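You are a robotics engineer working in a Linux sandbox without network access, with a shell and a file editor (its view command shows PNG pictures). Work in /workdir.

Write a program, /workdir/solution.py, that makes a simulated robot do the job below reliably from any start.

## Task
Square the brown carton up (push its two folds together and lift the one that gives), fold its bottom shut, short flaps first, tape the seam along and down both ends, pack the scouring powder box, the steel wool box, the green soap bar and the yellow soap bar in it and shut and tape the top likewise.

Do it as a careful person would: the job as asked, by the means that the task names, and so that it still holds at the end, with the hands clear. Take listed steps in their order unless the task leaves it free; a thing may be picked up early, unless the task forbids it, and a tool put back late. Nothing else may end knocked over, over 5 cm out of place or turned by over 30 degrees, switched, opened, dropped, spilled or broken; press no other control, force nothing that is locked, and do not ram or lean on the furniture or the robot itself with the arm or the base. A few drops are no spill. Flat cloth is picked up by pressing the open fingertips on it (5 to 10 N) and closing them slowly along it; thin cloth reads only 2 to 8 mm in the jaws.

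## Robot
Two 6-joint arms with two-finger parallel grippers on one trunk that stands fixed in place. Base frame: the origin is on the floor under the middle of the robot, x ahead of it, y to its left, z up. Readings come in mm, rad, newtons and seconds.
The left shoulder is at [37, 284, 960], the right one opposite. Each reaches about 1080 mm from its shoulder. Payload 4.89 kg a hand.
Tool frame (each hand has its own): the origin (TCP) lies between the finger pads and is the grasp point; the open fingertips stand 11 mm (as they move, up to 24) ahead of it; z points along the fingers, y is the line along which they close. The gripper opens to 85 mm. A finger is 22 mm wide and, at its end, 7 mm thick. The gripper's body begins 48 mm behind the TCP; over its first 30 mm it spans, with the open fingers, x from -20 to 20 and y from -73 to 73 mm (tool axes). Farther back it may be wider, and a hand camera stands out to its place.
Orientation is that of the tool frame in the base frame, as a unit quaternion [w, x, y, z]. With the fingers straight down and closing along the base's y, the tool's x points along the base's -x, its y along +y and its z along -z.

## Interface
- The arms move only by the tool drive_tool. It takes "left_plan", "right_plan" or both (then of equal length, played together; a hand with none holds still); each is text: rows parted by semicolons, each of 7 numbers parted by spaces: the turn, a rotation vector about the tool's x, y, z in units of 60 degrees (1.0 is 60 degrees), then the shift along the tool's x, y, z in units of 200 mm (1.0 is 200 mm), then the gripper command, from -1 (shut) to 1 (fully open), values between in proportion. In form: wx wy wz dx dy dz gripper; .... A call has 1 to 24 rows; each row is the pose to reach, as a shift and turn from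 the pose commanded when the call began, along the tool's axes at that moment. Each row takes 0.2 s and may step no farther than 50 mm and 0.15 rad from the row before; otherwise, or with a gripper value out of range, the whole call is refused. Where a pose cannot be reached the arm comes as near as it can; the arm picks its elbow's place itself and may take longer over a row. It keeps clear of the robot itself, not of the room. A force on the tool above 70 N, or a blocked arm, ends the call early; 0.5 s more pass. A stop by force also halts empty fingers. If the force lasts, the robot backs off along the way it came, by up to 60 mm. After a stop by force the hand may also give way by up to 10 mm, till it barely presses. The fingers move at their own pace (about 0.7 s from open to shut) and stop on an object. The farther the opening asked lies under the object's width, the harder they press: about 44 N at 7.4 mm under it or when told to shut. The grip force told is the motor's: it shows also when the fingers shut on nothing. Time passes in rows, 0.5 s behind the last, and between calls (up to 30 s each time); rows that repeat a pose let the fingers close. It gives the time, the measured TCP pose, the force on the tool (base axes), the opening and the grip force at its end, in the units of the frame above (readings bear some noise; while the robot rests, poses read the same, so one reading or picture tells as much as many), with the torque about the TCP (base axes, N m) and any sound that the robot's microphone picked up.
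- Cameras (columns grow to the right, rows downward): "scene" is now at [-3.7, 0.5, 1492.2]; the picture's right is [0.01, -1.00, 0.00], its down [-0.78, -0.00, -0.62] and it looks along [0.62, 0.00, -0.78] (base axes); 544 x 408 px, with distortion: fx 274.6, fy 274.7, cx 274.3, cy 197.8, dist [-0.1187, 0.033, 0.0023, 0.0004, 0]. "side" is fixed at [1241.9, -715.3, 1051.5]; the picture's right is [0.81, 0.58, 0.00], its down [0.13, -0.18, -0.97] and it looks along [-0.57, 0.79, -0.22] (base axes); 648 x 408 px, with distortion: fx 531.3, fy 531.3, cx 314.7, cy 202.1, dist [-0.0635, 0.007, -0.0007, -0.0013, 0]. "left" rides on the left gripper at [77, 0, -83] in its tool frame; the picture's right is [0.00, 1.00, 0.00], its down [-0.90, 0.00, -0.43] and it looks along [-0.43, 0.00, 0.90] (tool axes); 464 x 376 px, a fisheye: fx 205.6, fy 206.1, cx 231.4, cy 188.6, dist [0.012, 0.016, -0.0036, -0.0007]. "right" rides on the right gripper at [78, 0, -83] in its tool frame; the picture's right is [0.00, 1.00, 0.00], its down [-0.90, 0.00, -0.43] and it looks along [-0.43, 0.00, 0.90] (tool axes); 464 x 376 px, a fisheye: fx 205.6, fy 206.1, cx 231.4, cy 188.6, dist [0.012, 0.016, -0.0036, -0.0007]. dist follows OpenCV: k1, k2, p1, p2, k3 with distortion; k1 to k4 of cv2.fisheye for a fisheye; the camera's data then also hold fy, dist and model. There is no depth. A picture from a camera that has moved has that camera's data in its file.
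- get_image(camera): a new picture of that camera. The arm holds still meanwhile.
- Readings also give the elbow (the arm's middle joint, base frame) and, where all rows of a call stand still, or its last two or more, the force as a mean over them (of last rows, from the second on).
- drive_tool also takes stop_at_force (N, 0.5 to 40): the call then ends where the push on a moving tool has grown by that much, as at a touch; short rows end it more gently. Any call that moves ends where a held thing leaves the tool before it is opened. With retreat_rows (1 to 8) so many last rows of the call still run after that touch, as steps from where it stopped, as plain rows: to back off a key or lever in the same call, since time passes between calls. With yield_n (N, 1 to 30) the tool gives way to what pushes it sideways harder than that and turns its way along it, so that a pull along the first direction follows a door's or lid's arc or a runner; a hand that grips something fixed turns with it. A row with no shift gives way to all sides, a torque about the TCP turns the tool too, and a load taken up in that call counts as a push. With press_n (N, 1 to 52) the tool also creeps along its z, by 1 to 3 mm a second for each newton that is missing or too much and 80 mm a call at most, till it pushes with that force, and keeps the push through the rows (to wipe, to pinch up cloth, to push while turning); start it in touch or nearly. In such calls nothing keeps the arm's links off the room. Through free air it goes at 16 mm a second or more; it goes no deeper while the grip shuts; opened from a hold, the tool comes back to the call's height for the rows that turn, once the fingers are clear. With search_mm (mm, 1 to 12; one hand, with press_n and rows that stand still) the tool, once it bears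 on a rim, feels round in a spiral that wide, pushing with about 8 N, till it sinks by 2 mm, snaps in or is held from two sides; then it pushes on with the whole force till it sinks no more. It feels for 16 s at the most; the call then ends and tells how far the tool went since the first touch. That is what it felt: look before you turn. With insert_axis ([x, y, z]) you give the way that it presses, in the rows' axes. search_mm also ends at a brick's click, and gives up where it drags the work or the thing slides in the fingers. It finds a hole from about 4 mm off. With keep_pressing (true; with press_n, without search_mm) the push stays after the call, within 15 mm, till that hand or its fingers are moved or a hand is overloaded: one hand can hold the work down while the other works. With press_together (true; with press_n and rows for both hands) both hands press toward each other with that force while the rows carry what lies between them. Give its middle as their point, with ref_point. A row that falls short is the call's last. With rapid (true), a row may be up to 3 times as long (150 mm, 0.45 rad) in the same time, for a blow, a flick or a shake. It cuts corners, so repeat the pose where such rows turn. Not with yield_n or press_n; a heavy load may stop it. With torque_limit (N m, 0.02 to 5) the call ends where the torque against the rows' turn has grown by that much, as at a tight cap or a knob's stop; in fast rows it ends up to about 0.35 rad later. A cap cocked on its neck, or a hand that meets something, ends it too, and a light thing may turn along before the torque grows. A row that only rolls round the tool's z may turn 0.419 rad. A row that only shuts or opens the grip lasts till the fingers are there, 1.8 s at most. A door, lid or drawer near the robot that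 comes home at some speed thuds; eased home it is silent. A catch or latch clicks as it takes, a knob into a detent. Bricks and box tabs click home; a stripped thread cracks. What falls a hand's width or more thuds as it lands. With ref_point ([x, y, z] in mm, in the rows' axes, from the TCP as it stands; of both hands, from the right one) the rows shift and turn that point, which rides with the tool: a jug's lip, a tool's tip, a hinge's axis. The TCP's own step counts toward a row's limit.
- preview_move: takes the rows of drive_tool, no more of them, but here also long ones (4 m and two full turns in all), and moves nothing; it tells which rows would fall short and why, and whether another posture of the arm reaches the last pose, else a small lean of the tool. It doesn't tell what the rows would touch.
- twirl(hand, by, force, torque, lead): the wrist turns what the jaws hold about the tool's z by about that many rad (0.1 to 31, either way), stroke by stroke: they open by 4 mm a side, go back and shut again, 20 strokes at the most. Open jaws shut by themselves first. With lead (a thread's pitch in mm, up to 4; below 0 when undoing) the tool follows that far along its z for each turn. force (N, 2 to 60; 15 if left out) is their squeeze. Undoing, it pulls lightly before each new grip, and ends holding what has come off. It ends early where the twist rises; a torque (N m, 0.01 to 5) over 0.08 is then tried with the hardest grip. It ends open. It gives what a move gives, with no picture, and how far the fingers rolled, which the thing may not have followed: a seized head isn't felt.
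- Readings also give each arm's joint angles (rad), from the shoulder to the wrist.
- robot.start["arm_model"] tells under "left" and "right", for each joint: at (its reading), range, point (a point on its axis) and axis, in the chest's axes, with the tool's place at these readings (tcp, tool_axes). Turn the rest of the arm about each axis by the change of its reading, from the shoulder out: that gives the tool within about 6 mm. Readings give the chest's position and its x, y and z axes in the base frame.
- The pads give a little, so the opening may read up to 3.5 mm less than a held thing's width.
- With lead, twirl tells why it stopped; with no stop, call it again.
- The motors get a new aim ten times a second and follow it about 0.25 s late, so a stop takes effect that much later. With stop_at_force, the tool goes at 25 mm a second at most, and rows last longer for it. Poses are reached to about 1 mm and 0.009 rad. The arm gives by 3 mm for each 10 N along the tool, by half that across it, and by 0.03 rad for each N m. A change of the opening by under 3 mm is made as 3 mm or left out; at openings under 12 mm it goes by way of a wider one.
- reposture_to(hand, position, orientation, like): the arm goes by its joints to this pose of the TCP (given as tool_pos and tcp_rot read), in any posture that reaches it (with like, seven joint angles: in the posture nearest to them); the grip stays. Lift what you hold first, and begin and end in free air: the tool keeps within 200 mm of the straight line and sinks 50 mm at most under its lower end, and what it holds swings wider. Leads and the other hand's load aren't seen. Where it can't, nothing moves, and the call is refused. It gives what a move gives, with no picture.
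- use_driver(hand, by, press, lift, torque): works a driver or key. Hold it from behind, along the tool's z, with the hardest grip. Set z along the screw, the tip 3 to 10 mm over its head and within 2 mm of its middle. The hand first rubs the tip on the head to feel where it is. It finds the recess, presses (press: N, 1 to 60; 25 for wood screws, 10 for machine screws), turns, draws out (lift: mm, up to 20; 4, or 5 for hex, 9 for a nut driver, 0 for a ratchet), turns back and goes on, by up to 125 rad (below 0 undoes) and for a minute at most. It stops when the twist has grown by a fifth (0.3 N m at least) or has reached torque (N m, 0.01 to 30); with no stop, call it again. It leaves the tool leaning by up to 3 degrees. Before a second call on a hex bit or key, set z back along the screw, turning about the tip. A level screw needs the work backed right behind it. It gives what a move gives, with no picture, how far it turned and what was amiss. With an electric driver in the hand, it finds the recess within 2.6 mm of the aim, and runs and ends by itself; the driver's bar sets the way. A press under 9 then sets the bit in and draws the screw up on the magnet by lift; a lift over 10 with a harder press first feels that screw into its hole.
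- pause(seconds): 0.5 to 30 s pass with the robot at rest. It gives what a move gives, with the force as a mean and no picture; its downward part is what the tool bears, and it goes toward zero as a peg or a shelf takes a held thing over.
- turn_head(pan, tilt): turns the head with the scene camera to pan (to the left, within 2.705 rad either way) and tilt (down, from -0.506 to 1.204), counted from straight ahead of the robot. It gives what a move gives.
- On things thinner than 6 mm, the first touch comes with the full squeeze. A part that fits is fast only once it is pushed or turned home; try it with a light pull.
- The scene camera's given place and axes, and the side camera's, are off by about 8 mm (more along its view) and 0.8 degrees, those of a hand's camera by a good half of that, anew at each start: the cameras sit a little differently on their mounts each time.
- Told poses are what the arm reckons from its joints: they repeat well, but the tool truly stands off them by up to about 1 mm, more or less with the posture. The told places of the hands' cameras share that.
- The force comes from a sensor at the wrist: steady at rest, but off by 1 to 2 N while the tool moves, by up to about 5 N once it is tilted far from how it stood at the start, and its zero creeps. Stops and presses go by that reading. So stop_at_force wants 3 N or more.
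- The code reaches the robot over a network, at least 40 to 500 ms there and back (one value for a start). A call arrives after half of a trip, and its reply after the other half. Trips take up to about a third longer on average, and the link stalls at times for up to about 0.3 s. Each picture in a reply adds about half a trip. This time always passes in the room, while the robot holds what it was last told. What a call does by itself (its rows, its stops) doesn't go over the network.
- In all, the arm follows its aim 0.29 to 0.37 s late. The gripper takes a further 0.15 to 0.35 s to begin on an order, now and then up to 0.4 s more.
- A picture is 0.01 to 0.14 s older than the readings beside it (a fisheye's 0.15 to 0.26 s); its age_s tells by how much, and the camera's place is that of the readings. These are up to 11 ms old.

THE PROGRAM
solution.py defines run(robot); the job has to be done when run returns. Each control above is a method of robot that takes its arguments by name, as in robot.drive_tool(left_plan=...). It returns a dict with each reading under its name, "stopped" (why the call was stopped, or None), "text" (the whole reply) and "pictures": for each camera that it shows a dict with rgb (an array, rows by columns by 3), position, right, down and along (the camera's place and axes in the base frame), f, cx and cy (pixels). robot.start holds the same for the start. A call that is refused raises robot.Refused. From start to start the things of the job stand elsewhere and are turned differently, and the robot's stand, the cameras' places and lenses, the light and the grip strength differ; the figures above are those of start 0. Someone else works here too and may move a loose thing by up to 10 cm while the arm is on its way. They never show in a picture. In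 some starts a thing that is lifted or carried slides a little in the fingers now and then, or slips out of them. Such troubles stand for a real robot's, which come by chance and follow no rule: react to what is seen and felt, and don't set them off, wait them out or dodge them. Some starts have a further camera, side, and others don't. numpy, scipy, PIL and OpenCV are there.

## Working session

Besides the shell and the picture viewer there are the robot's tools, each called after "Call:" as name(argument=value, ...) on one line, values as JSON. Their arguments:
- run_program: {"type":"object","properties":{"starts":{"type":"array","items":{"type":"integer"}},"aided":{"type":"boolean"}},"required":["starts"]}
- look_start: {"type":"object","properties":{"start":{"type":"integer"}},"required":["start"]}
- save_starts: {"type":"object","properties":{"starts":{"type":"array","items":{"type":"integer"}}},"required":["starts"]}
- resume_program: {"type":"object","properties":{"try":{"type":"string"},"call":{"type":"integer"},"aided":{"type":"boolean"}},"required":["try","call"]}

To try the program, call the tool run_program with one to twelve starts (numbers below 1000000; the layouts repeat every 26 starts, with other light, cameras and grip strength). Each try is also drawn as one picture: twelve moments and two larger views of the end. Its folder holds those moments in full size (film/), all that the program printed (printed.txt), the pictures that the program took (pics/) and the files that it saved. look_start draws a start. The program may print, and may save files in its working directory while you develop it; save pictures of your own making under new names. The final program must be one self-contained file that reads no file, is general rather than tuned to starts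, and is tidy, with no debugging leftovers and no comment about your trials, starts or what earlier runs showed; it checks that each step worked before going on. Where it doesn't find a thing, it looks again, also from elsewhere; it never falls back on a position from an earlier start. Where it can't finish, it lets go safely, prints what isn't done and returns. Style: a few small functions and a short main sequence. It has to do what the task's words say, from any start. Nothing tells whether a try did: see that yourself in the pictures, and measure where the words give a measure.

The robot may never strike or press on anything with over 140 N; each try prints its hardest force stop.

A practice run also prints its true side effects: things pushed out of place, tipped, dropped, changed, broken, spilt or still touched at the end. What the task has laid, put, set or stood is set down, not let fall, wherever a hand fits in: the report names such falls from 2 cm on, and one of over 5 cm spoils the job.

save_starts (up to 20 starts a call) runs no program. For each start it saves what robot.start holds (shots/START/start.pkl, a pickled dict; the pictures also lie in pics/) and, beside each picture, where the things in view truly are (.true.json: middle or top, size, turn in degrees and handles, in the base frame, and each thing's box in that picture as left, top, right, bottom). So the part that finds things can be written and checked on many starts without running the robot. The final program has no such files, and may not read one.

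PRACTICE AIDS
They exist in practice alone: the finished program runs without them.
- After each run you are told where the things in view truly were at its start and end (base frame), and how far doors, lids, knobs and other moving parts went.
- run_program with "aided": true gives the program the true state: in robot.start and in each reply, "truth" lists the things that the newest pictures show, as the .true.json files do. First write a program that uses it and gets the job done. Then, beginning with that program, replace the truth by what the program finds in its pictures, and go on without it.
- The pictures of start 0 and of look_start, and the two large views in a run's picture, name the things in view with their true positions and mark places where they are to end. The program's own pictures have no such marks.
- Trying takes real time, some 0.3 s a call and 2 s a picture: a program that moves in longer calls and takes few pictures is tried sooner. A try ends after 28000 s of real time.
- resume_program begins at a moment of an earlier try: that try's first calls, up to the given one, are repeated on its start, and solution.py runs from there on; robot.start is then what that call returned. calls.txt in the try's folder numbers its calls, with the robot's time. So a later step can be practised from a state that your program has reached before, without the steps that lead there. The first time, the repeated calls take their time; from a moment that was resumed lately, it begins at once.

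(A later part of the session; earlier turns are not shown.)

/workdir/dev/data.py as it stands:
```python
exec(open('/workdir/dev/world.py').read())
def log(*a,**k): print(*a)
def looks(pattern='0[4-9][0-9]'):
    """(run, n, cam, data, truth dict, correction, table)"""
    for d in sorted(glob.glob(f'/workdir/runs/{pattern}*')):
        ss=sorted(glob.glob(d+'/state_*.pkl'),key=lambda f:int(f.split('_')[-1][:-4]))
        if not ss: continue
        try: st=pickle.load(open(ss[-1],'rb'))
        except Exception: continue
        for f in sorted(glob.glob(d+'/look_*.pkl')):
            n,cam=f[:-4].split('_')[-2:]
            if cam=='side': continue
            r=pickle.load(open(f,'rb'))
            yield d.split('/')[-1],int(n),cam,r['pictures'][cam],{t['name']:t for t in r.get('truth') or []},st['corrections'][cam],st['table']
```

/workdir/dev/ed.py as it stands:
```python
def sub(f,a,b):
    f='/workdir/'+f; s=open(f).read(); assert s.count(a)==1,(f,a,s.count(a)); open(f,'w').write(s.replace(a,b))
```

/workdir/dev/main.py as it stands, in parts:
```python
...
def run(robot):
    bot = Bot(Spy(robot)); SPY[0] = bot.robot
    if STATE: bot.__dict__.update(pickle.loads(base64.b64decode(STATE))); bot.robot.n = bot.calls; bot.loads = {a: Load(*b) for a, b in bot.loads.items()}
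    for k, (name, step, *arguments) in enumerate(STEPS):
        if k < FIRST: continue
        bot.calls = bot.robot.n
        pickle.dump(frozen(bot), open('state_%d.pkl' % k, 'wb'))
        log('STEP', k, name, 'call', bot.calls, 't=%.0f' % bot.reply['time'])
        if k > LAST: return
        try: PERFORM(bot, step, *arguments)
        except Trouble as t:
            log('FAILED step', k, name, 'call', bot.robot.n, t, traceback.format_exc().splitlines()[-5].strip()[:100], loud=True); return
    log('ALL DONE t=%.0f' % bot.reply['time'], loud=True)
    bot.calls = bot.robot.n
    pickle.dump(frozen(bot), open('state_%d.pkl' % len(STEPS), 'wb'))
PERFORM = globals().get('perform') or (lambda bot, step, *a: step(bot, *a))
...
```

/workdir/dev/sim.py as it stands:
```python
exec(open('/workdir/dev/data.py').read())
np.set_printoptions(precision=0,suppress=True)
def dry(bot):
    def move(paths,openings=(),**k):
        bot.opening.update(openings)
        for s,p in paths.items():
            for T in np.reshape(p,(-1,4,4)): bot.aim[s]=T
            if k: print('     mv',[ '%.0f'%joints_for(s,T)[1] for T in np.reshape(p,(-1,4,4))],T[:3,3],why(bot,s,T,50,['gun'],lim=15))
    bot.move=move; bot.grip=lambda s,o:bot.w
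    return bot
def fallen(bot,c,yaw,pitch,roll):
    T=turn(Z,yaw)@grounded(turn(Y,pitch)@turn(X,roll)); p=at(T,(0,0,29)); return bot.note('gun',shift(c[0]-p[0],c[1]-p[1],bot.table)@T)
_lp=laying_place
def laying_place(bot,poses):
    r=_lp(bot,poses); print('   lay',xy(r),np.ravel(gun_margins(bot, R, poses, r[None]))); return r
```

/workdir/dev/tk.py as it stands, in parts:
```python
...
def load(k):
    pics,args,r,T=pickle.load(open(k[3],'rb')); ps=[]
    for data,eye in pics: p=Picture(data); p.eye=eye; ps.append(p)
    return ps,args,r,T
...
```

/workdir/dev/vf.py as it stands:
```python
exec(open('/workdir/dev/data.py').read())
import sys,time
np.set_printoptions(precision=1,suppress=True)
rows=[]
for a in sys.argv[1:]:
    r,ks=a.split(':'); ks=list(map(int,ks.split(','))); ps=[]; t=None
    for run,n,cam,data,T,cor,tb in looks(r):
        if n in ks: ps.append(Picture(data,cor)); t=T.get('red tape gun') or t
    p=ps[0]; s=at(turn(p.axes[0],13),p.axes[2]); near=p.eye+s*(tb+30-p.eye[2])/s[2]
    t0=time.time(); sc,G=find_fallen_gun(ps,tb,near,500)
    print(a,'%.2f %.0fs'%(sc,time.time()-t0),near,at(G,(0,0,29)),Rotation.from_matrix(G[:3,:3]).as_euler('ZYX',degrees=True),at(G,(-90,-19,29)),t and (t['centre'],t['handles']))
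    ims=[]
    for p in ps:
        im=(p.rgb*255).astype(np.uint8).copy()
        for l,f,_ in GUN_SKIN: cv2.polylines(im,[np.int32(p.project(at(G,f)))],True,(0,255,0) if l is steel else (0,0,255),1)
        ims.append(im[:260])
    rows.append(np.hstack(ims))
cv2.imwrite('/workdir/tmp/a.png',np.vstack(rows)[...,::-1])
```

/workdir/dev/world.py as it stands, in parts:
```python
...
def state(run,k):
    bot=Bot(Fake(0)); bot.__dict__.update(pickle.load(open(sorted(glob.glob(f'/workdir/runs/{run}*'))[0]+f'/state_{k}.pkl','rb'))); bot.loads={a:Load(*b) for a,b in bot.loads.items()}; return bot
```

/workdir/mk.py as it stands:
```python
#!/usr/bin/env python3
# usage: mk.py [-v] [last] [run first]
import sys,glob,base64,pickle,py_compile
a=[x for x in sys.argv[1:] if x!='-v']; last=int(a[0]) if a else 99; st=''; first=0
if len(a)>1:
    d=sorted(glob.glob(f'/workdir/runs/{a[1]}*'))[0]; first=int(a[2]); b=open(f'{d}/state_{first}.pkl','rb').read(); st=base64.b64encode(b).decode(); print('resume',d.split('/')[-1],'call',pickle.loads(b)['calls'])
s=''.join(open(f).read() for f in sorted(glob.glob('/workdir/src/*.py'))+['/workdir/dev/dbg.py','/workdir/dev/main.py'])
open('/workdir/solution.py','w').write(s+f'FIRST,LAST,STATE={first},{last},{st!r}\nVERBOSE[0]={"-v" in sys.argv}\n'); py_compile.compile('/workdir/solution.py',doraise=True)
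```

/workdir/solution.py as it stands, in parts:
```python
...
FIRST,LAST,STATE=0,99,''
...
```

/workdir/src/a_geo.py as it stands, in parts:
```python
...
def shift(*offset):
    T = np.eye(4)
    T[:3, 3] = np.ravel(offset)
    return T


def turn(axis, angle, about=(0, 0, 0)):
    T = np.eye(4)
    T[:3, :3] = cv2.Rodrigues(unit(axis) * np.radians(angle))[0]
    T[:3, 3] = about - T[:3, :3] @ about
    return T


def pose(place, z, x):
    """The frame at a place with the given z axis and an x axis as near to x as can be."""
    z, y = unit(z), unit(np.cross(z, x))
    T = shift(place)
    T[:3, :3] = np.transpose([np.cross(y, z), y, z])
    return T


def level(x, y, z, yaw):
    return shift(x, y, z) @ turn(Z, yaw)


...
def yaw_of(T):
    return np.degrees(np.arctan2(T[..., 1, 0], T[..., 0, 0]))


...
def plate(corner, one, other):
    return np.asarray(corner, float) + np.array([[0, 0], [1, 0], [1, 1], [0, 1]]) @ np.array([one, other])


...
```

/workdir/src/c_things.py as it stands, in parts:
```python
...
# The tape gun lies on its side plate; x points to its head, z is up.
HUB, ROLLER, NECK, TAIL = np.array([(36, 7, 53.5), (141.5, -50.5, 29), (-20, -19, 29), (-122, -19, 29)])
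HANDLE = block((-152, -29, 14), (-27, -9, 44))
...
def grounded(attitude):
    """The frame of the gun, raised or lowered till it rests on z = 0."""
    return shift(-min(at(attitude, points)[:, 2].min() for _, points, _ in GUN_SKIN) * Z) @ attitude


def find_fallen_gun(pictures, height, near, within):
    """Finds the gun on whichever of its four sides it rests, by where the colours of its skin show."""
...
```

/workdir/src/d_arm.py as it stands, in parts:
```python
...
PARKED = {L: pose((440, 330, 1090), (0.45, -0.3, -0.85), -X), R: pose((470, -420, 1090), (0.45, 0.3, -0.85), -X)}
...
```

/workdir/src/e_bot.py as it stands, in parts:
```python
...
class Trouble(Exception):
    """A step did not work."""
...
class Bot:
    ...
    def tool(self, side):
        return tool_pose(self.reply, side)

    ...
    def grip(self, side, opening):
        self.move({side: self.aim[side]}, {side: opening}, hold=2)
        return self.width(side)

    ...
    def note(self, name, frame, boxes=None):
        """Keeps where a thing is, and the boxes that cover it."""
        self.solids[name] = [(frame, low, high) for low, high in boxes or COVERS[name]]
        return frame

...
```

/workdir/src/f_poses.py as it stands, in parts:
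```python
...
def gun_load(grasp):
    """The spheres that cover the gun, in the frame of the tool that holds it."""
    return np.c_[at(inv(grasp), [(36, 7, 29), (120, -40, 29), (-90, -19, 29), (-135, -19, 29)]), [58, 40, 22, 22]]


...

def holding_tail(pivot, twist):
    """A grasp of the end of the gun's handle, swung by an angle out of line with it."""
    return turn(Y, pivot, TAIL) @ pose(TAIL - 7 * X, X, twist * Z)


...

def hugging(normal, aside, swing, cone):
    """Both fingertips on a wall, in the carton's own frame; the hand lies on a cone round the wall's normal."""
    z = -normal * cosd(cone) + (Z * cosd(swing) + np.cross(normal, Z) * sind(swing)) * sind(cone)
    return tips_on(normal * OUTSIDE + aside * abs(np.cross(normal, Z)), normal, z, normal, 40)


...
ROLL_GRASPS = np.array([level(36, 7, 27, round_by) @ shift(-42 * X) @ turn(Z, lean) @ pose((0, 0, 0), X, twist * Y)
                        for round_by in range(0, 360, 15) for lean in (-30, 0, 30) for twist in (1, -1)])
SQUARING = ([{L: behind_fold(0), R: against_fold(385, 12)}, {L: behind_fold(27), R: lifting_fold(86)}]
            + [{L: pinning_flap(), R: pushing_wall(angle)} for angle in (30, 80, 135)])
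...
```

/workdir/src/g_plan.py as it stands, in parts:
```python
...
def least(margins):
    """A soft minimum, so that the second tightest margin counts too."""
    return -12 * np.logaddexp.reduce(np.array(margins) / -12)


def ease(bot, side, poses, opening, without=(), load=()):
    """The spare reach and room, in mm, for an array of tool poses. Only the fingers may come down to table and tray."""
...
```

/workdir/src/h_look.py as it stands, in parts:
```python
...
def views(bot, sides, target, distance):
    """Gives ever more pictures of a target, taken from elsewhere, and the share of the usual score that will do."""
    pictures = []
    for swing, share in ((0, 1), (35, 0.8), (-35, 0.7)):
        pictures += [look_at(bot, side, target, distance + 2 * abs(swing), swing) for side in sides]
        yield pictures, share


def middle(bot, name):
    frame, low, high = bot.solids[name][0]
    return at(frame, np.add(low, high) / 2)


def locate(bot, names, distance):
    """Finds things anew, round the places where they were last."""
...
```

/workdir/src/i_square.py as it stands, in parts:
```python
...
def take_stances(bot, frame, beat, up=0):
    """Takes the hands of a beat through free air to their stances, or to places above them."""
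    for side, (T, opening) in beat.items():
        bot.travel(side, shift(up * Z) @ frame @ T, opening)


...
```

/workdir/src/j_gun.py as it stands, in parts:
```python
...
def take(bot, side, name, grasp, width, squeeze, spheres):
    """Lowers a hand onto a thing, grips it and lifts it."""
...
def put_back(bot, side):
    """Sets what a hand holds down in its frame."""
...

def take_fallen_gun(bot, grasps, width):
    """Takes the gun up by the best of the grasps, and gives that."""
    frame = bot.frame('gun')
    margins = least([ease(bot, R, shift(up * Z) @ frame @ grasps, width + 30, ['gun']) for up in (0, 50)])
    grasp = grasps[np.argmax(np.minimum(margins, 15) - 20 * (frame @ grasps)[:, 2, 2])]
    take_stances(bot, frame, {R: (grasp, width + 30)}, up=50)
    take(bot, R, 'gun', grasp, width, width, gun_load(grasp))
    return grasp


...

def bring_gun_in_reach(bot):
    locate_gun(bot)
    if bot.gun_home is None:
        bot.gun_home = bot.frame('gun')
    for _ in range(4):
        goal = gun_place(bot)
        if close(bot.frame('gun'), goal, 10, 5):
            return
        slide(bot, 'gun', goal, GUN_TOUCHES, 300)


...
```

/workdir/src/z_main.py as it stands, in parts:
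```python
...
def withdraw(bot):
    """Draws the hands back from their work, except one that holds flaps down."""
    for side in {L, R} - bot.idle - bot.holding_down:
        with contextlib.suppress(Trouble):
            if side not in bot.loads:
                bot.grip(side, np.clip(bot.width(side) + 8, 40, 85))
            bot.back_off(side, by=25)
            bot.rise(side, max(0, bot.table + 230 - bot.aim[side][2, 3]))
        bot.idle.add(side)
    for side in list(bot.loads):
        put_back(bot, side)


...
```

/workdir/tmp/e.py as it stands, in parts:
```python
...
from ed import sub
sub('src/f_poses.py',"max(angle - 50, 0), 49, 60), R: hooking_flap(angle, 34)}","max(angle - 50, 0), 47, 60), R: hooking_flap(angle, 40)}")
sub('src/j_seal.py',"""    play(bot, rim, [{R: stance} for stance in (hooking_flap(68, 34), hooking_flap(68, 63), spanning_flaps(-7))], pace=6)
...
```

View /workdir/tmp/a.png

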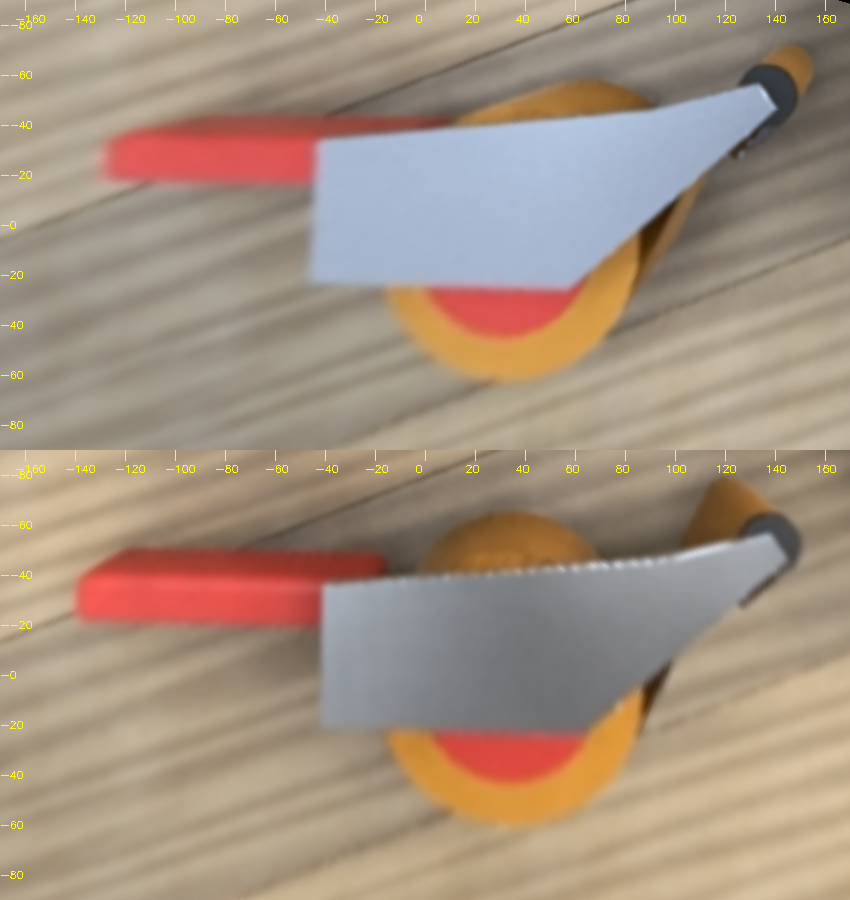

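```bash
cd /workdir && cat dev/ed.py dev/world.py && cp -r src tmp/src_ctx9 && python3 - <<'E'
exec(open('dev/ed.py').read())
import re
s=open('src/f_poses.py').read()
a=s.index('def holding_tail'); b=s.index('def hugging')
s=s[:a]+s[b:]
s=s.replace("SQUARING = (","""PLATE_GRASPS = np.array([shift(-33, -7, 1) @ turn(Y, lean) @ pose(-6 * Z, Z, twist * X)
                         for lean in range(-30, 46, 15) for twist in (1, -1)])
SQUARING = (""",1)
open('src/f_poses.py','w').write(s)
s=open('src/c_things.py').read()
s=s.replace("HUB, ROLLER, NECK, TAIL = np.array([(36, 7, 53.5), (141.5, -50.5, 29), (-20, -19, 29), (-122, -19, 29)])","HUB, ROLLER, NECK = np.array([(36, 7, 53.5), (141.5, -50.5, 29), (-20, -19, 29)])")
open('src/c_things.py','w').write(s)
s=open('src/j_gun.py').read()
a=s.index('def take_fallen_gun'); b=s.index('def bring_gun_in_reach')
s=s[:a]+'''def roll_gun_over(bot):
    """Gives a fallen gun a quarter turn: from lying plate up onto its edge, or from there onto its plate."""
    fallen = bot.frame('gun')
    if fallen[2, 2] < -0.5:
        grasps, width, leaned = PLATE_GRASPS, 58, turn(Y, 12) @ turn(X, -96)
    else:
        grasps, width = ROLL_GRASPS, 51
        leaned = turn(X, -58 * fallen[2, 1]) @ inv(level(*fallen[:3, 3], yaw_of(fallen))) @ fallen
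    margins = least([ease(bot, R, shift(up * Z) @ fallen @ grasps, 85, ['gun']) for up in (0, 50)])
    grasp = grasps[np.argmax(np.minimum(margins, 15) - 20 * ((fallen + leaned) @ grasps)[:, 2, 2])]
    take_stances(bot, fallen, {R: (grasp, 85)}, up=50)
    take(bot, R, 'gun', grasp, width, width, gun_load(grasp))
    bot.loads[R] = bot.loads[R]._replace(frame=laying_place(bot, [grounded(leaned) @ grasp]) @ grounded(leaned))
    put_back(bot, R)


def look_for_fallen_gun(bot):
    for within in (500, 150):
        *_, (pictures, _) = views(bot, [R], middle(bot, 'gun'), 300)
        score, frame = find_fallen_gun(pictures, bot.table, middle(bot, 'gun'), within)
        if score < 0.4:
            raise Trouble('the gun is not to be seen')
        bot.note('gun', frame)
    return frame


def locate_gun(bot):
    """Finds the gun anew. After a mishap it is looked for farther off and on any side, and laid on its plate."""
    for _ in range(4):
        if not bot.failures or look_for_fallen_gun(bot)[2, 2] > 0.5:
            return locate(bot, ['gun'], 300)
        roll_gun_over(bot)
    raise Trouble('the tape gun does not come to lie on its plate')


'''+s[b:]
open('src/j_gun.py','w').write(s)
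E
cat > tmp/t6.py <<'E'
exec(open('/workdir/dev/sim.py').read())
import time
for run,k,c,e in (('064_start71',8,(978,-361),(107,-21.5,-90)),('064_start68',18,(1029,-343),(120,-1,180)),('064_start73',8,(1090,-210),(155,-21.5,-90))):
    bot=dry(state(run,k)); fallen(bot,c,*e); bot.aim[R]=PARKED[R]; bot.w=58 if e[2]==180 else 51; print(run); t=time.time()
    try: roll_gun_over(bot)
    except Trouble as t_: print('  TROUBLE',t_)
    print(time.time()-t)
E
python3 tmp/t6.py
```

```text
def sub(f,a,b):
    f='/workdir/'+f; s=open(f).read(); assert s.count(a)==1,(f,a,s.count(a)); open(f,'w').write(s.replace(a,b))
exec(open('/workdir/dev/dv.py').read())
W=pickle.load(open('/workdir/tmp/worlds.pkl','rb'))
class Fake:
    def __init__(s,i): s.start=start(i)
def world(i):
    w=dict(W[i]); T=truth(i); bot=Bot(Fake(i)); tb=w['table']; z=tb[2,3]
    if (inv(tb)@w['leaflet'])[1,1]<0: tb=tb@turn(Z,180)
    p=at(inv(tb),w['tray'][:3,3])[:2]-(152-600,236-400)
    if norm(p)>45: tb=tb@shift(*p,0)
    w['table']=tb; bot.table=z
    for n,F in (('table',tb),('clutter, wall and shelf',tb),('leaflet',w['leaflet']@turn(X,-25)),('tray',w['tray']),('gun',w['gun']),('flat carton',w['flat'])): bot.note(n,F)
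    g=GUNS.get(i) or ('red tape gun' in T and (*T['red tape gun']['centre'][:2],T['red tape gun']['yaw']))
    if g: bot.note('gun',level(g[0],g[1],z,yaw_of(w['gun'])+(g[2]-yaw_of(w['gun'])+45)%90-45))
    for n,(_,s) in GOODS.items():
        t=T[n]; bot.note(n,level(*t['centre'][:2],z+4,t['yaw']+90))
    return bot,w
def xy(F): return '(%4.0f %4.0f %4.0f)'%(F[0,3],F[1,3],yaw_of(F))
def names(beats,tag=''):
    out=[]
    for k,b in enumerate(beats):
        for s in b: out+=[f'{tag}{k}{s[0]}']
        if len(b)==2: out.append(f'{tag}{k}sep')
    return out
def tight(m,nm,k=5):
    m=np.array(m)[:,0]; return ' '.join('%s=%.0f'%(nm[j],m[j]) for j in np.argsort(m)[:k])
GUNS={6:(1106,3,83),8:(1068,193,97),11:(1098,89,105),14:(1047,-74,79),15:(1090,196,112),21:(1100,-64,78),1:(1152,-357,38)}
def face(K): k=abs(K[2,:3]).argmax(); return 'uvw'[k]+'-+'[int(K[2,k]>0)]
def desc(K): return '%s(%.0f %.0f %.0f)'%(face(K),K[0,3],K[1,3],(np.degrees(np.arctan2(*K[1::-1,0 if abs(K[2,0])<.5 else 2]))+90)%180-90)
def why(bot,s,T,o,without=(),load=(),lim=35):
    j,sl=joints_for(s,T); c,r=body(s,j,o,load); out='sl%.0f'%sl
    for n,so in bot.solids.items():
        if n in without: continue
        d=clearance((c[:,None],r[:,None]),so); d[:8]+=100*(n in('table','tray'))
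        if d.min()<lim: out+=' %s:%.0f#%d'%(n[:8],d.min(),d.argmin())
    return out
def state(run,k):
    bot=Bot(Fake(0)); bot.__dict__.update(pickle.load(open(sorted(glob.glob(f'/workdir/runs/{run}*'))[0]+f'/state_{k}.pkl','rb'))); bot.loads={a:Load(*b) for a,b in bot.loads.items()}; return bot
064_start71
     mv ['25'] [ 959. -294.  811.] sl25
     mv ['19'] [ 959. -294.  861.] sl19
   lay ( 853 -475  -46) [ 62.  92.  33.  99. 130.]
     mv ['90'] [ 895. -532.  785.] sl90
8.558348417282104
064_start68
     mv ['-10'] [1038. -373.  800.] sl-10
     mv ['-13'] [1038. -373.  850.] sl-13
   lay ( 957 -408  -80) [51. 55. 16. 58. 64.]
     mv ['70'] [ 949. -381.  819.] sl70 table:6#9
6.437769889831543
064_start73
     mv ['-5'] [1028. -179.  815.] sl-5
     mv ['-10'] [1028. -179.  865.] sl-10
   lay ( 951 -190  -73) [ 4.  8. 31. 18. 24.]
     mv ['134'] [ 962. -259.  789.] sl134
9.032569408416748
```

```bash
cd /workdir && python3 - <<'E'
exec(open('dev/ed.py').read())
sub('src/f_poses.py',"""@ turn(Y, lean) @ pose(-6 * Z, Z, twist * X)
                         for lean in range(-30, 46, 15) for twist in (1, -1)])""","""@ turn(X, cant) @ turn(Y, lean) @ pose(-4 * Z, Z, twist * X)
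                         for cant in (-12, 0, 12) for lean in range(-30, 46, 15) for twist in (1, -1)])""")
sub('src/e_bot.py',"{side: opening}, hold=2)","{side: min(opening, 85)}, hold=2)")
sub('src/z_main.py',"np.clip(bot.width(side) + 8, 40, 85)","max(bot.width(side) + 8, 40)")
E
python3 tmp/t6.py; grep -n "#13[5-9]\|#14[0-9]" runs/064_start71/log.txt | cut -c1-200
cat > dev/mkstate.py <<'E'
# mkstate.py run step call x y : state after a gun slip, saved as state_<step>.pkl in runs/<run>/slip
exec(open('/workdir/dev/data.py').read())
import sys
run,k,call,x,y=sys.argv[1],*map(int,sys.argv[2:])
d=glob.glob(f'/workdir/runs/{run}*')[0]; s=pickle.load(open(f'{d}/state_{k}.pkl','rb'))
s['calls']=call; s['slip']=(x,y); pickle.dump(s,open(f'{d}/state_{100+k}.pkl','wb'))
E
python3 - <<'E'
exec(open('/workdir/dev/ed.py').read())
sub('mk.py',"FIRST,LAST,STATE={first}","FIRST,LAST,STATE={first%100}")
sub('dev/main.py',"        try: PERFORM(bot, step, *arguments)","""        if hasattr(bot, 'slip'):
            def step(bot, *a, real=step):
                if not hasattr(bot, 'slip'): return real(bot, *a)
                bot.loads = {}; bot.aim = {s: bot.tool(s) for s in (L, R)}; bot.opening = {s: min(85, bot.width(s)) for s in (L, R)}
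                for s in bot.holding_down: bot.aim[s] = shift(-4 * Z) @ bot.aim[s]; bot.opening[s] = 75
                bot.note('gun', level(*bot.slip, bot.table, 90)); del bot.slip; raise Trouble('slip')
        try: PERFORM(bot, step, *arguments)""")
E
```

```text
064_start71
     mv ['25'] [ 959. -294.  811.] sl25
     mv ['19'] [ 959. -294.  861.] sl19
   lay ( 853 -475  -46) [ 62.  92.  33.  99. 130.]
     mv ['90'] [ 895. -532.  785.] sl90
8.783731698989868
064_start68
     mv ['26'] [1038. -374.  798.] sl26
     mv ['24'] [1038. -374.  848.] sl24
   lay ( 957 -409  -80) [52. 57. 28. 58. 62.]
     mv ['65'] [ 950. -381.  820.] sl65
6.454695224761963
064_start73
     mv ['-5'] [1028. -179.  815.] sl-5
     mv ['-10'] [1028. -179.  865.] sl-10
   lay ( 951 -190  -73) [ 4.  8. 31. 18. 24.]
     mv ['134'] [ 962. -259.  789.] sl134
8.31545639038086
179:#135 look right
181:#136 t=387 | l- [705 -99 928] F[ 3.3 -0.7 11.8] w76.5g4 | r23 [ 866 -508  810] F[ 0.8 -0.6  0.9] w50.4  
182:#137 look right
184:#138 t=389 | l- [705 -99 928] F[ 3.  -1.1 11.6] w76.5g3 | r1 [ 867 -505  806] F[ 0.6 -0.6  0.8] w50.4  
185:#139 t=391 | l- [705 -99 928] F[ 3.1 -0.7 11.8] w76.5g3 | r2 [ 866 -505  760] F[ 1.  -0.4  0.7] w50.4  
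186:#140 t=393 | l- [705 -99 928] F[ 3.5 -0.7 11.6] w76.5g4 | r3 [ 867 -505  761] F[ 0.1 -0.4  2.4] w21.9g32  
187:#141 t=395 | l- [705 -99 928] F[ 3.2 -0.5 11.7] w76.5g3 | r6 [ 867 -506  810] F[ 0.6 -0.2 -3.7] w21.9g32  
188:#142 t=396 | l2 [ 700 -102  928] F[ 5.3 -0.3 16.4] w77.1g6  
189:#143 t=405 | l- [ 700 -102  928] F[ 5.2 -0.9 16.5] w77.1g6 | r24 [ 986 -391  996] F[ 1.2 -0.4 -3.6] w21.9g32  
190:#144 t=407 | l- [ 700 -102  932] F[ 3.4 -0.8  8.8] w75.9 | r12 [ 980 -321 1039] F[1.5 0.5 1. ] w0.0g24 stopped in row 7 (right hand): the held thing left the tool; the commanded pose is now the th
191:#145 t=408 | l1 [ 699 -101  927] F[ 6.3 -0.3 21.9] w78.3g8  
193:#146 t=410 | l- [ 699 -101  928] F[ 5.9 -0.9 22. ] w77.1g8 | r3 [ 979 -320 1040] F[1.5 0.4 0.7] w39.9  
194:#147 t=411 | l- [ 699 -101  928] F[ 6.  -0.5 21.4] w77.1g8 | r1 [ 967 -335 1056] F[1.2 0.  0.6] w39.9  
195:#148 t=412 | l- [ 699 -101  928] F[ 6.2 -0.3 21.6] w77.1g8 | r1 [ 966 -335 1056] F[1.6 0.3 0.6] w39.9  
196:#149 look left
```

```bash
cd /workdir && python3 dev/mkstate.py 064_start71 8 145 990 -290 && python3 dev/mkstate.py 064_start68 18 360 1000 -260 && ./mk.py 9 064_start71 108
```

```text
resume 064_start71 call 145
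```

Call:
resume_program(try="064_start71", call=145, aided=true)

```text
start 71: the program ran to its end; ended at 735 s after 170 calls; force stops 0; side effects: none; picture: runs/065_start71/film.png
truly, at the start (base frame, mm): brown carton middle [803.0, -157.0, 734.0], turned -67.0 degrees; scouring powder box middle [902.0, 192.0, 755.0], turned -91.0 degrees; brown carton inside top [762.0, -174.0, 811.0], turned -67.0 degrees; steel wool box middle [902.0, 92.0, 754.0], turned -87.0 degrees; green soap bar middle [778.0, 191.0, 751.0], turned -88.0 degrees; yellow soap bar middle [778.0, 91.0, 751.0], turned -93.0 degrees; blue tray middle [840.0, 141.0, 739.0], turned -90.0 degrees; brown carton front bottom flap middle [721.0, -191.0, 734.0], turned to 0.0 degrees (shut 90.0, open 0.0); brown carton left bottom flap middle [711.0, -157.0, 740.0], turned to 0.0 degrees (shut 90.0, open 0.0); brown carton back bottom flap middle [779.0, -329.0, 743.0], turned to 0.0 degrees (shut 90.0, open 0.0); brown carton right bottom flap middle [796.0, -360.0, 737.0], turned to -0.0 degrees (shut 90.0, open 0.0); brown carton left wall middle [790.0, -124.0, 740.0], turned to 2.0 degrees (shut 90.0, open 0.0); brown carton back wall middle [861.0, -295.0, 743.0], turned to 178.0 degrees (shut 90.0, open 0.0)
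truly, at the end (base frame, mm): brown carton middle [790.0, -47.0, 859.0], turned 161.0 degrees; scouring powder box middle [902.0, 192.0, 755.0], turned -91.0 degrees; brown carton inside top [765.0, -120.0, 903.0], turned 161.0 degrees; steel wool box middle [902.0, 93.0, 754.0], turned -87.0 degrees; green soap bar middle [778.0, 192.0, 751.0], turned -88.0 degrees; yellow soap bar middle [779.0, 92.0, 751.0], turned -93.0 degrees; brown carton right bottom flap middle [695.0, -96.0, 905.0], turned to 90.0 degrees (shut 90.0, open 0.0); red tape gun middle [865.0, -519.0, 761.0], turned -60.0 degrees; brown carton front bottom flap middle [778.0, -83.0, 909.0], turned to 90.3 degrees (shut 90.0, open 0.0); brown carton back bottom flap middle [752.0, -156.0, 909.0], turned to 90.2 degrees (shut 90.0, open 0.0); brown carton left bottom flap middle [835.0, -143.0, 905.0], turned to 90.0 degrees (shut 90.0, open 0.0); brown carton right wall middle [659.0, -84.0, 859.0], turned to 89.6 degrees (shut 90.0, open 0.0); brown carton back wall middle [740.0, -193.0, 859.0], turned to 90.4 degrees (shut 90.0, open 0.0); brown carton left wall middle [871.0, -156.0, 859.0], turned to 89.6 degrees (shut 90.0, open 0.0); brown carton right top flap middle [659.0, -84.0, 774.0], turned to -0.0 degrees (shut 90.0, open 0.0); brown carton front top flap middle [790.0, -48.0, 770.0], turned to 1.6 degrees (shut 90.0, open 0.0)
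truly, parts that move: brown carton front bottom flap turns from 90 (shut) to 0 (open) degrees: 0 at the start, 0 to 90.3 on the way, 90.3 at the end; brown carton left bottom flap turns from 90 (shut) to 0 (open) degrees: 0 at the start, 0 to 92.4 on the way, 90 at the end; brown carton back bottom flap turns from 90 (shut) to 0 (open) degrees: 0 at the start, 0 to 90.3 on the way, 90.2 at the end; brown carton right bottom flap turns from 90 (shut) to 0 (open) degrees: -0 at the start, -2 to 97.7 on the way, 90 at the end; brown carton left wall turns from 90 (shut) to 0 (open) degrees: 2 at the start, 2 to 135 on the way, 89.6 at the end; brown carton back wall turns from 90 (shut) to 0 (open) degrees: 178 at the start, 45 to 178 on the way, 90.4 at the end; brown carton left top flap turns from 90 (shut) to 0 (open) degrees: 0 at the start, 0 to 0 on the way, 0 at the end; brown carton front top flap turns from 90 (shut) to 0 (open) degrees: 0 at the start, -0.8 to 2.4 on the way, 1.6 at the end
   RETRY 145 slip
   RETRY 163 a hand met something where it should move freely
   RETRY 185 the gun is not between the fingers
   RETRY 206 the gun is not between the fingers
```

```bash
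cd /workdir && grep -v "look \(left\|right\)\|carton 0" runs/065_start71/log.txt | sed 's/| l- [^|]*|/|/' | cut -c1-170 | sed -n 1,110p
```

```text
STEP 8 tape the bottom call 145 t=408
   RETRY 145 slip
#147 t=410 | r7 [ 725 -192 1117] F[0.4 0.2 0. ] w84.9  
#149 t=413 | r6 [ 922 -238  959] F[0.4 0.2 0.8] w84.9  
#151 t=415 | r3 [ 934 -335 1009] F[0.3 0.4 0.4] w84.9  
#153 t=418 | r5 [ 879 -200 1015] F[ 0.6 -0.9  0.9] w84.9  
   find_fallen_gun 2.39 [ 979. -360.  780.] [108. -21. -90.] [None, None, None]
#155 t=427 | r3 [ 926 -304 1011] F[-0.1 -0.3  0.4] w84.9  
#157 t=428 | r3 [ 895 -409 1052] F[0.6 0.4 0.6] w84.9  
#159 t=430 | r4 [ 897 -276 1073] F[-0.2 -0.9  0.3] w84.9  
   find_fallen_gun 2.82 [ 977. -359.  780.] [108. -21. -90.] [None, None, None]
#161 t=443 | r14 [ 957 -293  862] F[ 0.  -1.1  0.7] w84.9  
#162 t=446 | r2 [ 957 -293  823] F[ 0.5 -1.1  0.7] w84.9 touch 
#163 t=447 | l1 [ 700 -101  929] F[ 5.  -2.5 18.1] w75.3g10  
   RETRY 163 a hand met something where it should move freely
#164 t=449 | r3 [ 957 -293  823] F[ 0.  -1.   0.1] w84.9  
#165 t=450 | r1 [ 954 -284  846] F[ 0.3 -1.2  0.4] w84.9  
#166 t=451 | r3 [ 953 -283  963] F[-0.4 -0.5  0.3] w84.9  
#168 t=455 | r13 [ 714 -194 1117] F[0.3 0.3 0.1] w84.9  
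#170 t=458 | r6 [ 923 -304 1011] F[-0.2  0.   0.2] w84.9  
#172 t=459 | r3 [ 892 -408 1053] F[0.9 0.8 0.3] w84.9  
#174 t=461 | r4 [ 893 -275 1073] F[ 0.  -0.3  0.4] w84.9  
   find_fallen_gun 2.72 [ 982. -364.  780.] [113. -21. -90.] [None, None, None]
#176 t=470 | r2 [ 924 -309 1011] F[0.  0.  0.6] w84.9  
#178 t=471 | r3 [ 892 -412 1052] F[0.7 0.4 0.3] w84.9  
#180 t=474 | r4 [ 894 -280 1073] F[ 0.2 -0.2  0. ] w84.9  
   find_fallen_gun 2.74 [ 982. -363.  780.] [113. -21. -90.] [None, None, None]
#182 t=483 | r14 [ 962 -314  875] F[ 0.2 -0.8  0.3] w84.9  
#183 t=486 | r2 [ 963 -313  828] F[ 0.1 -0.9  1.2] w84.9 touch 
#184 t=487 | l1 [ 699 -101  928] F[-1.2 -0.3 16.4] w76.8g7  
#185 t=489 | r3 [ 963 -314  830] F[0.6 0.  3.3] w60.9g31  
   RETRY 185 the gun is not between the fingers
#186 t=491 | r3 [ 963 -314  829] F[ 0.1 -0.3  2.2] w69.6  
#187 t=492 | r1 [ 959 -305  851] F[ 0.5 -1.3  0.7] w69.6  
#188 t=493 | r3 [ 958 -305  964] F[ 0.1 -0.9  0.3] w69.6  
#190 t=497 | r13 [ 716 -196 1117] F[0.6 0.1 0.6] w85.2  
#192 t=500 | r6 [ 923 -311 1011] F[-0.2 -0.6  0.3] w85.2  
#194 t=501 | r3 [ 892 -415 1052] F[1.1 0.5 0.3] w85.2  
#196 t=503 | r4 [ 893 -282 1074] F[ 0.4 -0.7  0.4] w85.2  
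   find_fallen_gun 2.39 [ 985. -357.  780.] [123. -21. -90.] [None, None, None]
#198 t=511 | r2 [ 916 -309 1012] F[ 0.6 -0.4  0.9] w85.2  
#200 t=512 | r3 [ 885 -414 1051] F[1.1 0.2 0.6] w85.2  
#202 t=515 | r4 [ 886 -282 1074] F[ 0.3 -0.3  0.3] w85.2  
   find_fallen_gun 2.41 [ 984. -357.  780.] [123. -21. -90.] [None, None, None]
#204 t=528 | r16 [ 952 -305  869] F[ 0.5 -0.5  0.2] w85.2  
#205 t=530 | r2 [ 951 -304  820] F[0.7 0.  1.9] w85.2  
#206 t=533 | r3 [ 951 -304  821] F[-1.6  0.2  3.6] w65.1g29  
   RETRY 206 the gun is not between the fingers
#207 t=534 | r3 [ 952 -305  819] F[ 0.2 -0.2  0.7] w72.9  
#208 t=535 | r1 [ 950 -302  844] F[ 0.2 -0.5  0.3] w72.9  
#209 t=536 | r3 [ 949 -301  963] F[ 0.2 -0.8 -0.1] w72.9  
#211 t=540 | r14 [ 716 -196 1117] F[ 0.4 -0.1  0.2] w84.9  
#213 t=543 | r6 [ 915 -310 1011] F[0.2 0.  0.5] w84.9  
#215 t=544 | r3 [ 885 -415 1052] F[0.5 0.1 0.6] w84.9  
#217 t=546 | r4 [ 886 -281 1073] F[ 0.  -1.   0.5] w84.9  
   find_fallen_gun 2.01 [ 992. -355.  780.] [135. -21. -90.] [None, None, None]
#219 t=553 | r2 [ 914 -316 1011] F[0.5 0.  0.9] w84.9  
#221 t=554 | r3 [ 882 -420 1052] F[1.1 0.3 0.4] w84.9  
#223 t=556 | r4 [ 884 -287 1073] F[ 0.6 -1.   0.4] w84.9  
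   find_fallen_gun 2.01 [ 992. -356.  780.] [135. -21. -90.] [None, None, None]
#225 t=565 | r17 [ 963 -326  878] F[-0.2 -0.3  0.9] w84.9  
#226 t=568 | r2 [ 963 -325  828] F[ 0.  -0.1  0.5] w84.9  
#227 t=571 | r3 [ 963 -326  829] F[ 1.4 -0.2  2.9] w54.9g31  
#228 t=572 | r6 [ 963 -326  877] F[-0.2 -0.3 -3.9] w54.3g31  
   laying_place (879 -499 -47.2) [ 62.  92.  45.  99. 155.]
#229 t=585 | r24 [ 932 -520  892] F[ 1.4  0.4 -2.9] w54.3g29  
#230 t=586 | r3 [ 892 -548  845] F[ 1.9  0.4 -2.7] w54.3g30  
#231 t=589 | r2 [ 891 -547  807] F[ 1.9  0.6 -1.1] w54.3g30 touch 
#232 t=590 | l1 [ 700 -102  927] F[-1.8 -0.1 16.7] w77.1g7  
#233 t=592 | r3 [ 891 -547  806] F[1.3 1.1 0.3] w80.1  
#234 t=593 | r2 [ 862 -587  841] F[1.7 0.5 1. ] w80.1  
#235 t=597 | r8 [ 887 -542  999] F[ 0.4 -0.2  0.1] w85.2  
#237 t=599 | r3 [ 870 -610 1058] F[0.1 0.7 0.6] w85.2  
#239 t=600 | r4 [ 891 -470 1057] F[-0.2 -0.6  0.4] w85.2  
   find_fallen_gun 1.38 [ 865. -521.  762.] [-60.   0.   0.] [None, None, None]
#241 t=607 | r4 [ 866 -573  969] F[ 0.  -0.2  1. ] w85.2  
#243 t=609 | r3 [ 846 -641 1028] F[0.2 0.3 0.9] w85.2  
#245 t=610 | r4 [ 873 -502 1027] F[-0.1 -0.7  0.2] w85.2  
   find_fallen_gun 1.83 [ 865. -522.  762.] [-60.   0.   0.] [None, None, None]
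#247 t=617 | r3 [ 865 -573  969] F[0.5 0.  0.7] w85.2  
   find gun 0.66 (865 -520 -60.9) 
#249 t=621 | r17 [ 829 -493  812] F[ 0.  -1.2  0.6] w50.1  
   find gun 0.79 (866 -518 -59.9) e(1 2 1.1)
#251 t=623 | r1 [ 829 -491  807] F[-0.3 -1.6  0.7] w50.1  
#252 t=625 | r2 [ 828 -491  762] F[-0.1 -1.1  1.3] w50.1  
#253 t=627 | r3 [ 828 -491  762] F[ 1.  -1.8  2.1] w21.9g32  
#254 t=629 | r6 [ 828 -492  811] F[-0.2 -1.2 -3.3] w21.9g32  
#255 t=630 | l2 [ 699 -102  927] F[ 5.9 -0.8 22.1] w77.7g9  
#256 t=636 | r15 [ 946 -186 1046] F[ 1.7  0.7 -2.9] w21.9g32  
   gun_in_hand [1.8 2.3]
#258 t=638 | r4 [ 937 -182 1047] F[ 1.5  0.4 -3. ] w21.9g32  
#259 t=640 | r3 [ 933 -179 1047] F[ 1.9  0.4 -3.1] w21.9g31  
#260 t=641 | r3 [ 928 -177 1047] F[ 1.7  0.7 -3.1] w21.9g32  
#261 t=642 | r3 [ 922 -175 1047] F[ 2.7  0.  -2.8] w21.9g32  
#262 t=644 | r3 [ 917 -174 1047] F[ 4.9 -0.6 -2.6] w21.9g31  
#263 t=645 | r3 [ 914 -173 1048] F[ 6.4 -0.8 -2.4] w21.9g32  rip
#264 t=646 | r3 [ 913 -173 1048] F[ 6.8 -1.1 -2.5] w21.9g32  
#265 t=648 | r3 [ 912 -172 1048] F[ 7.4 -1.2 -2.8] w22.5g32  
#266 t=649 | r4 [ 911 -172 1059] F[ 7.1 -1.3 -3.5] w22.5g32  rip
#267 t=650 | r3 [ 910 -172 1060] F[ 7.4 -1.5 -3.8] w22.5g32  
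#268 t=652 | r4 [ 910 -171 1070] F[ 7.8 -1.8 -4.3] w22.5g32  
#269 t=653 | r4 [ 910 -171 1083] F[ 6.6 -1.4 -4. ] w22.5g32  rip
#270 t=654 | r3 [ 909 -171 1084] F[ 7.2 -1.3 -4.1] w22.5g32  
   roll ripriprip depth 25.4
#271 t=656 | r6 [ 910 -171 1112] F[ 1.5  1.  -3. ] w21.9g32  
#272 t=658 | r5 [ 888 -163 1114] F[ 1.5  0.6 -3.3] w21.9g32  
#273 t=659 | r3 [ 888 -163 1109] F[ 1.3  0.7 -3.1] w21.9g32  
#274 t=661 | r3 [ 888 -163 1107] F[1.5 0.8 1.1] w21.9g32  rip
#275 t=662 | r3 [ 888 -164 1107] F[1.8 0.5 6. ] w21.9g31  
#276 t=663 | r4 [ 867 -156 1107] F[2.7 0.8 5.5] w21.9g31  rip
```

```bash
cd /workdir && python3 dev/vf.py 065_start71:156,158,160 065_start71:177,179,181 065_start71:199,201,203; python3 - <<'E'
import pickle,glob
for n in (156,177,199,220):
    r=pickle.load(open(f'/workdir/runs/065_start71/look_{n}_right.pkl','rb'))
    print([t for t in r['truth'] if 'gun' in t['name']])
E
```

```text
065_start71:156,158,160 2.82 6s [ 978.8 -295.5  763.1] [ 976.7 -359.2  779.8] [108.2 -21.5 -90. ] [1005.1 -445.3  764.5] None
065_start71:177,179,181 2.74 6s [ 976.4 -302.5  763.1] [ 981.5 -363.5  779.8] [112.7 -21.5 -90. ] [1016.6 -447.1  764.5] None
065_start71:199,201,203 2.41 6s [ 968.1 -301.4  763.1] [ 984.  -356.7  779.8] [123.2 -21.5 -90. ] [1033.7 -432.6  764.5] None
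[]
[]
[]
[]
```

View /workdir/tmp/a.png

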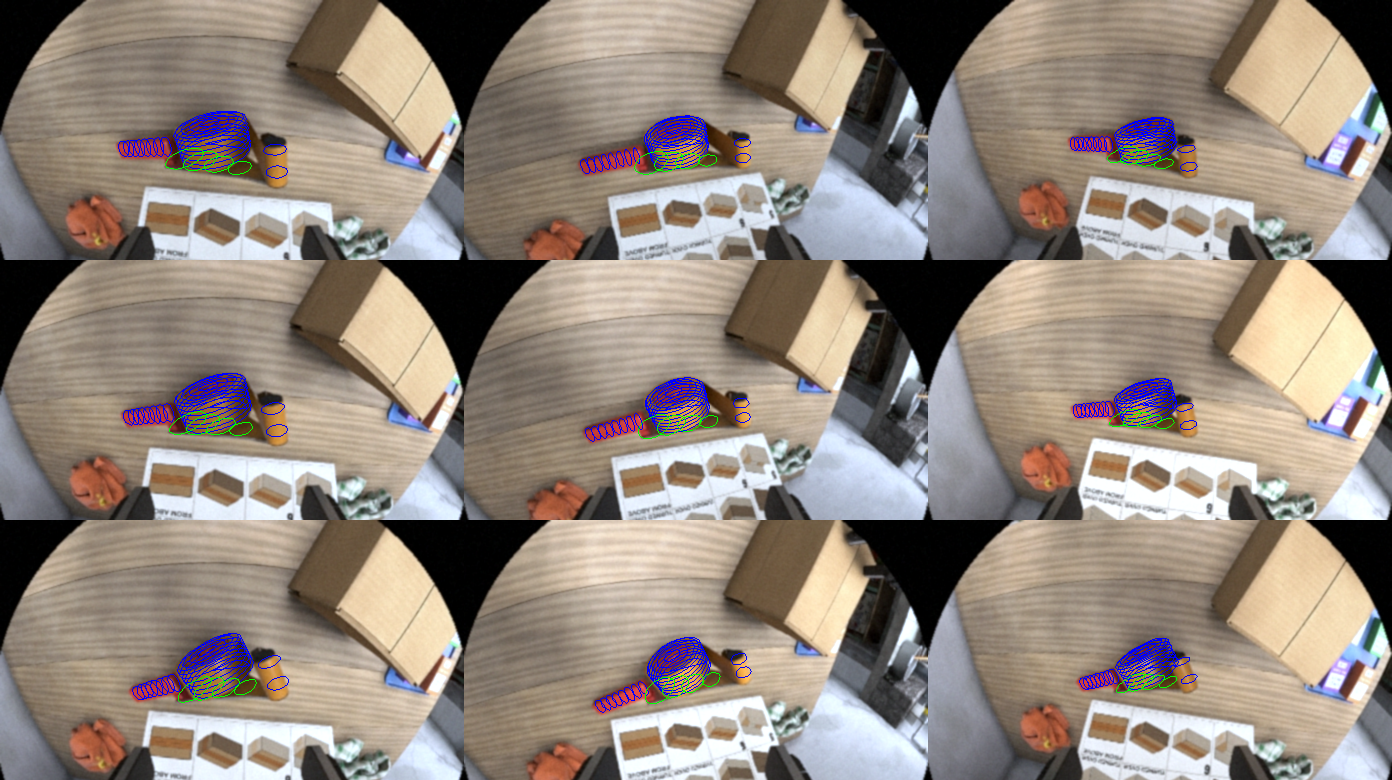

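```bash
cd /workdir && sed -n '1,3p;58,64p' runs/065_start71/calls.txt; cat > solution.py <<'E'
def run(robot):
    r=robot.start; print(r['right_gripper_width'], r['right_tcp_rot'], r['right_tool_pos'])
    for c in ('right','scene','side'):
        try: robot.get_image(camera=c)
        except Exception as e: print(e)
    r=robot.drive_tool(right_plan='0 0 0 0 0 0 -1;0 0 0 0 0 0 -1'); print(r['right_gripper_width'])
    r=robot.drive_tool(right_plan='0 0 0 0 0 -0.05 -1;0 0 0 0 0 -0.1 -1'); print(r['right_gripper_width'])
    robot.get_image(camera='right')
E
```

```text
1 1.1 s drive_tool
2 3.0 s drive_tool
3 4.2 s turn_head
58 143.7 s drive_tool
59 147.8 s drive_tool
60 153.2 s drive_tool
61 157.3 s drive_tool
62 158.4 s drive_tool
63 165.2 s drive_tool
64 165.2 s get_image
```

Call:
resume_program(try="065_start71", call=206)

```text
start 71: the program ran to its end; ended at 535 s after 6 calls; force stops 0; side effects: carton back bottom is still touched; carton front bottom is still touched; tape gun is still touched; picture: runs/066_start71/film.png
truly, at the start (base frame, mm): brown carton middle [803.0, -157.0, 734.0], turned -67.0 degrees; scouring powder box middle [902.0, 192.0, 755.0], turned -91.0 degrees; brown carton inside top [762.0, -174.0, 811.0], turned -67.0 degrees; steel wool box middle [902.0, 92.0, 754.0], turned -87.0 degrees; green soap bar middle [778.0, 191.0, 751.0], turned -88.0 degrees; yellow soap bar middle [778.0, 91.0, 751.0], turned -93.0 degrees; blue tray middle [840.0, 141.0, 739.0], turned -90.0 degrees; brown carton front bottom flap middle [721.0, -191.0, 734.0], turned to 0.0 degrees (shut 90.0, open 0.0); brown carton left bottom flap middle [711.0, -157.0, 740.0], turned to 0.0 degrees (shut 90.0, open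 0.0); brown carton back bottom flap middle [779.0, -329.0, 743.0], turned to 0.0 degrees (shut 90.0, open 0.0); brown carton right bottom flap middle [796.0, -360.0, 737.0], turned to -0.0 degrees (shut 90.0, open 0.0); brown carton left wall middle [790.0, -124.0, 740.0], turned to 2.0 degrees (shut 90.0, open 0.0); brown carton back wall middle [861.0, -295.0, 743.0], turned to 178.0 degrees (shut 90.0, open 0.0)
truly, at the end (base frame, mm): brown carton middle [787.0, -48.0, 859.0], turned 161.0 degrees; scouring powder box middle [902.0, 192.0, 755.0], turned -91.0 degrees; brown carton inside top [763.0, -121.0, 903.0], turned 161.0 degrees; steel wool box middle [902.0, 93.0, 754.0], turned -87.0 degrees; green soap bar middle [778.0, 192.0, 751.0], turned -88.0 degrees; yellow soap bar middle [779.0, 92.0, 751.0], turned -93.0 degrees; brown carton right bottom flap middle [692.0, -98.0, 906.0], turned to 89.8 degrees (shut 90.0, open 0.0); red tape gun middle [992.0, -352.0, 800.0], turned 134.0 degrees; brown carton back bottom flap middle [748.0, -157.0, 909.0], turned to 90.1 degrees (shut 90.0, open 0.0); brown carton front bottom flap middle [775.0, -84.0, 909.0], turned to 90.1 degrees (shut 90.0, open 0.0); brown carton right wall middle [656.0, -85.0, 859.0], turned to 89.2 degrees (shut 90.0, open 0.0); brown carton back wall middle [736.0, -193.0, 859.0], turned to 90.8 degrees (shut 90.0, open 0.0); brown carton left bottom flap middle [832.0, -144.0, 906.0], turned to 89.8 degrees (shut 90.0, open 0.0); brown carton right top flap middle [656.0, -85.0, 774.0], turned to -0.0 degrees (shut 90.0, open 0.0); brown carton left wall middle [868.0, -157.0, 859.0], turned to 89.2 degrees (shut 90.0, open 0.0); brown carton left top flap middle [868.0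, -157.0, 774.0], turned to 0.0 degrees (shut 90.0, open 0.0)
truly, parts that move: brown carton front bottom flap turns from 90 (shut) to 0 (open) degrees: 0 at the start, 0 to 90.3 on the way, 90.1 at the end; brown carton left bottom flap turns from 90 (shut) to 0 (open) degrees: 0 at the start, 0 to 90 on the way, 89.8 at the end; brown carton back bottom flap turns from 90 (shut) to 0 (open) degrees: 0 at the start, 0 to 90.3 on the way, 90.1 at the end; brown carton right bottom flap turns from 90 (shut) to 0 (open) degrees: -0 at the start, -0 to 90 on the way, 89.8 at the end; brown carton left wall turns from 90 (shut) to 0 (open) degrees: 2 at the start, 2 to 89.4 on the way, 89.2 at the end; brown carton back wall turns from 90 (shut) to 0 (open) degrees: 178 at the start, 90.6 to 178 on the way, 90.8 at the end; brown carton right wall turns from 90 (shut) to 0 (open) degrees: 89.3 at the start, 89.2 to 89.4 on the way, 89.2 at the end; brown carton right top flap turns from 90 (shut) to 0 (open) degrees: -0 at the start, -0 to -0 on the way, -0 at the end
65.1 [0.038, 0.878, -0.473, 0.064] [950.7, -304.2, 820.8]
65.1
65.1
```

```bash
cd /workdir && ls runs/066_start71/pics | tail -12; python3 - <<'E'
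import glob,cv2,numpy as np
f=sorted(glob.glob('/workdir/runs/066_start71/pics/*right.png'))[-2:]
cv2.imwrite('/workdir/tmp/a.png',cv2.resize(np.hstack([cv2.imread(x) for x in f]),None,fx=1.5,fy=1.5))
E
```

```text
247_right.json
247_right.png
248_scene.json
248_scene.png
249_side.json
249_side.png
252_right.json
252_right.png
```

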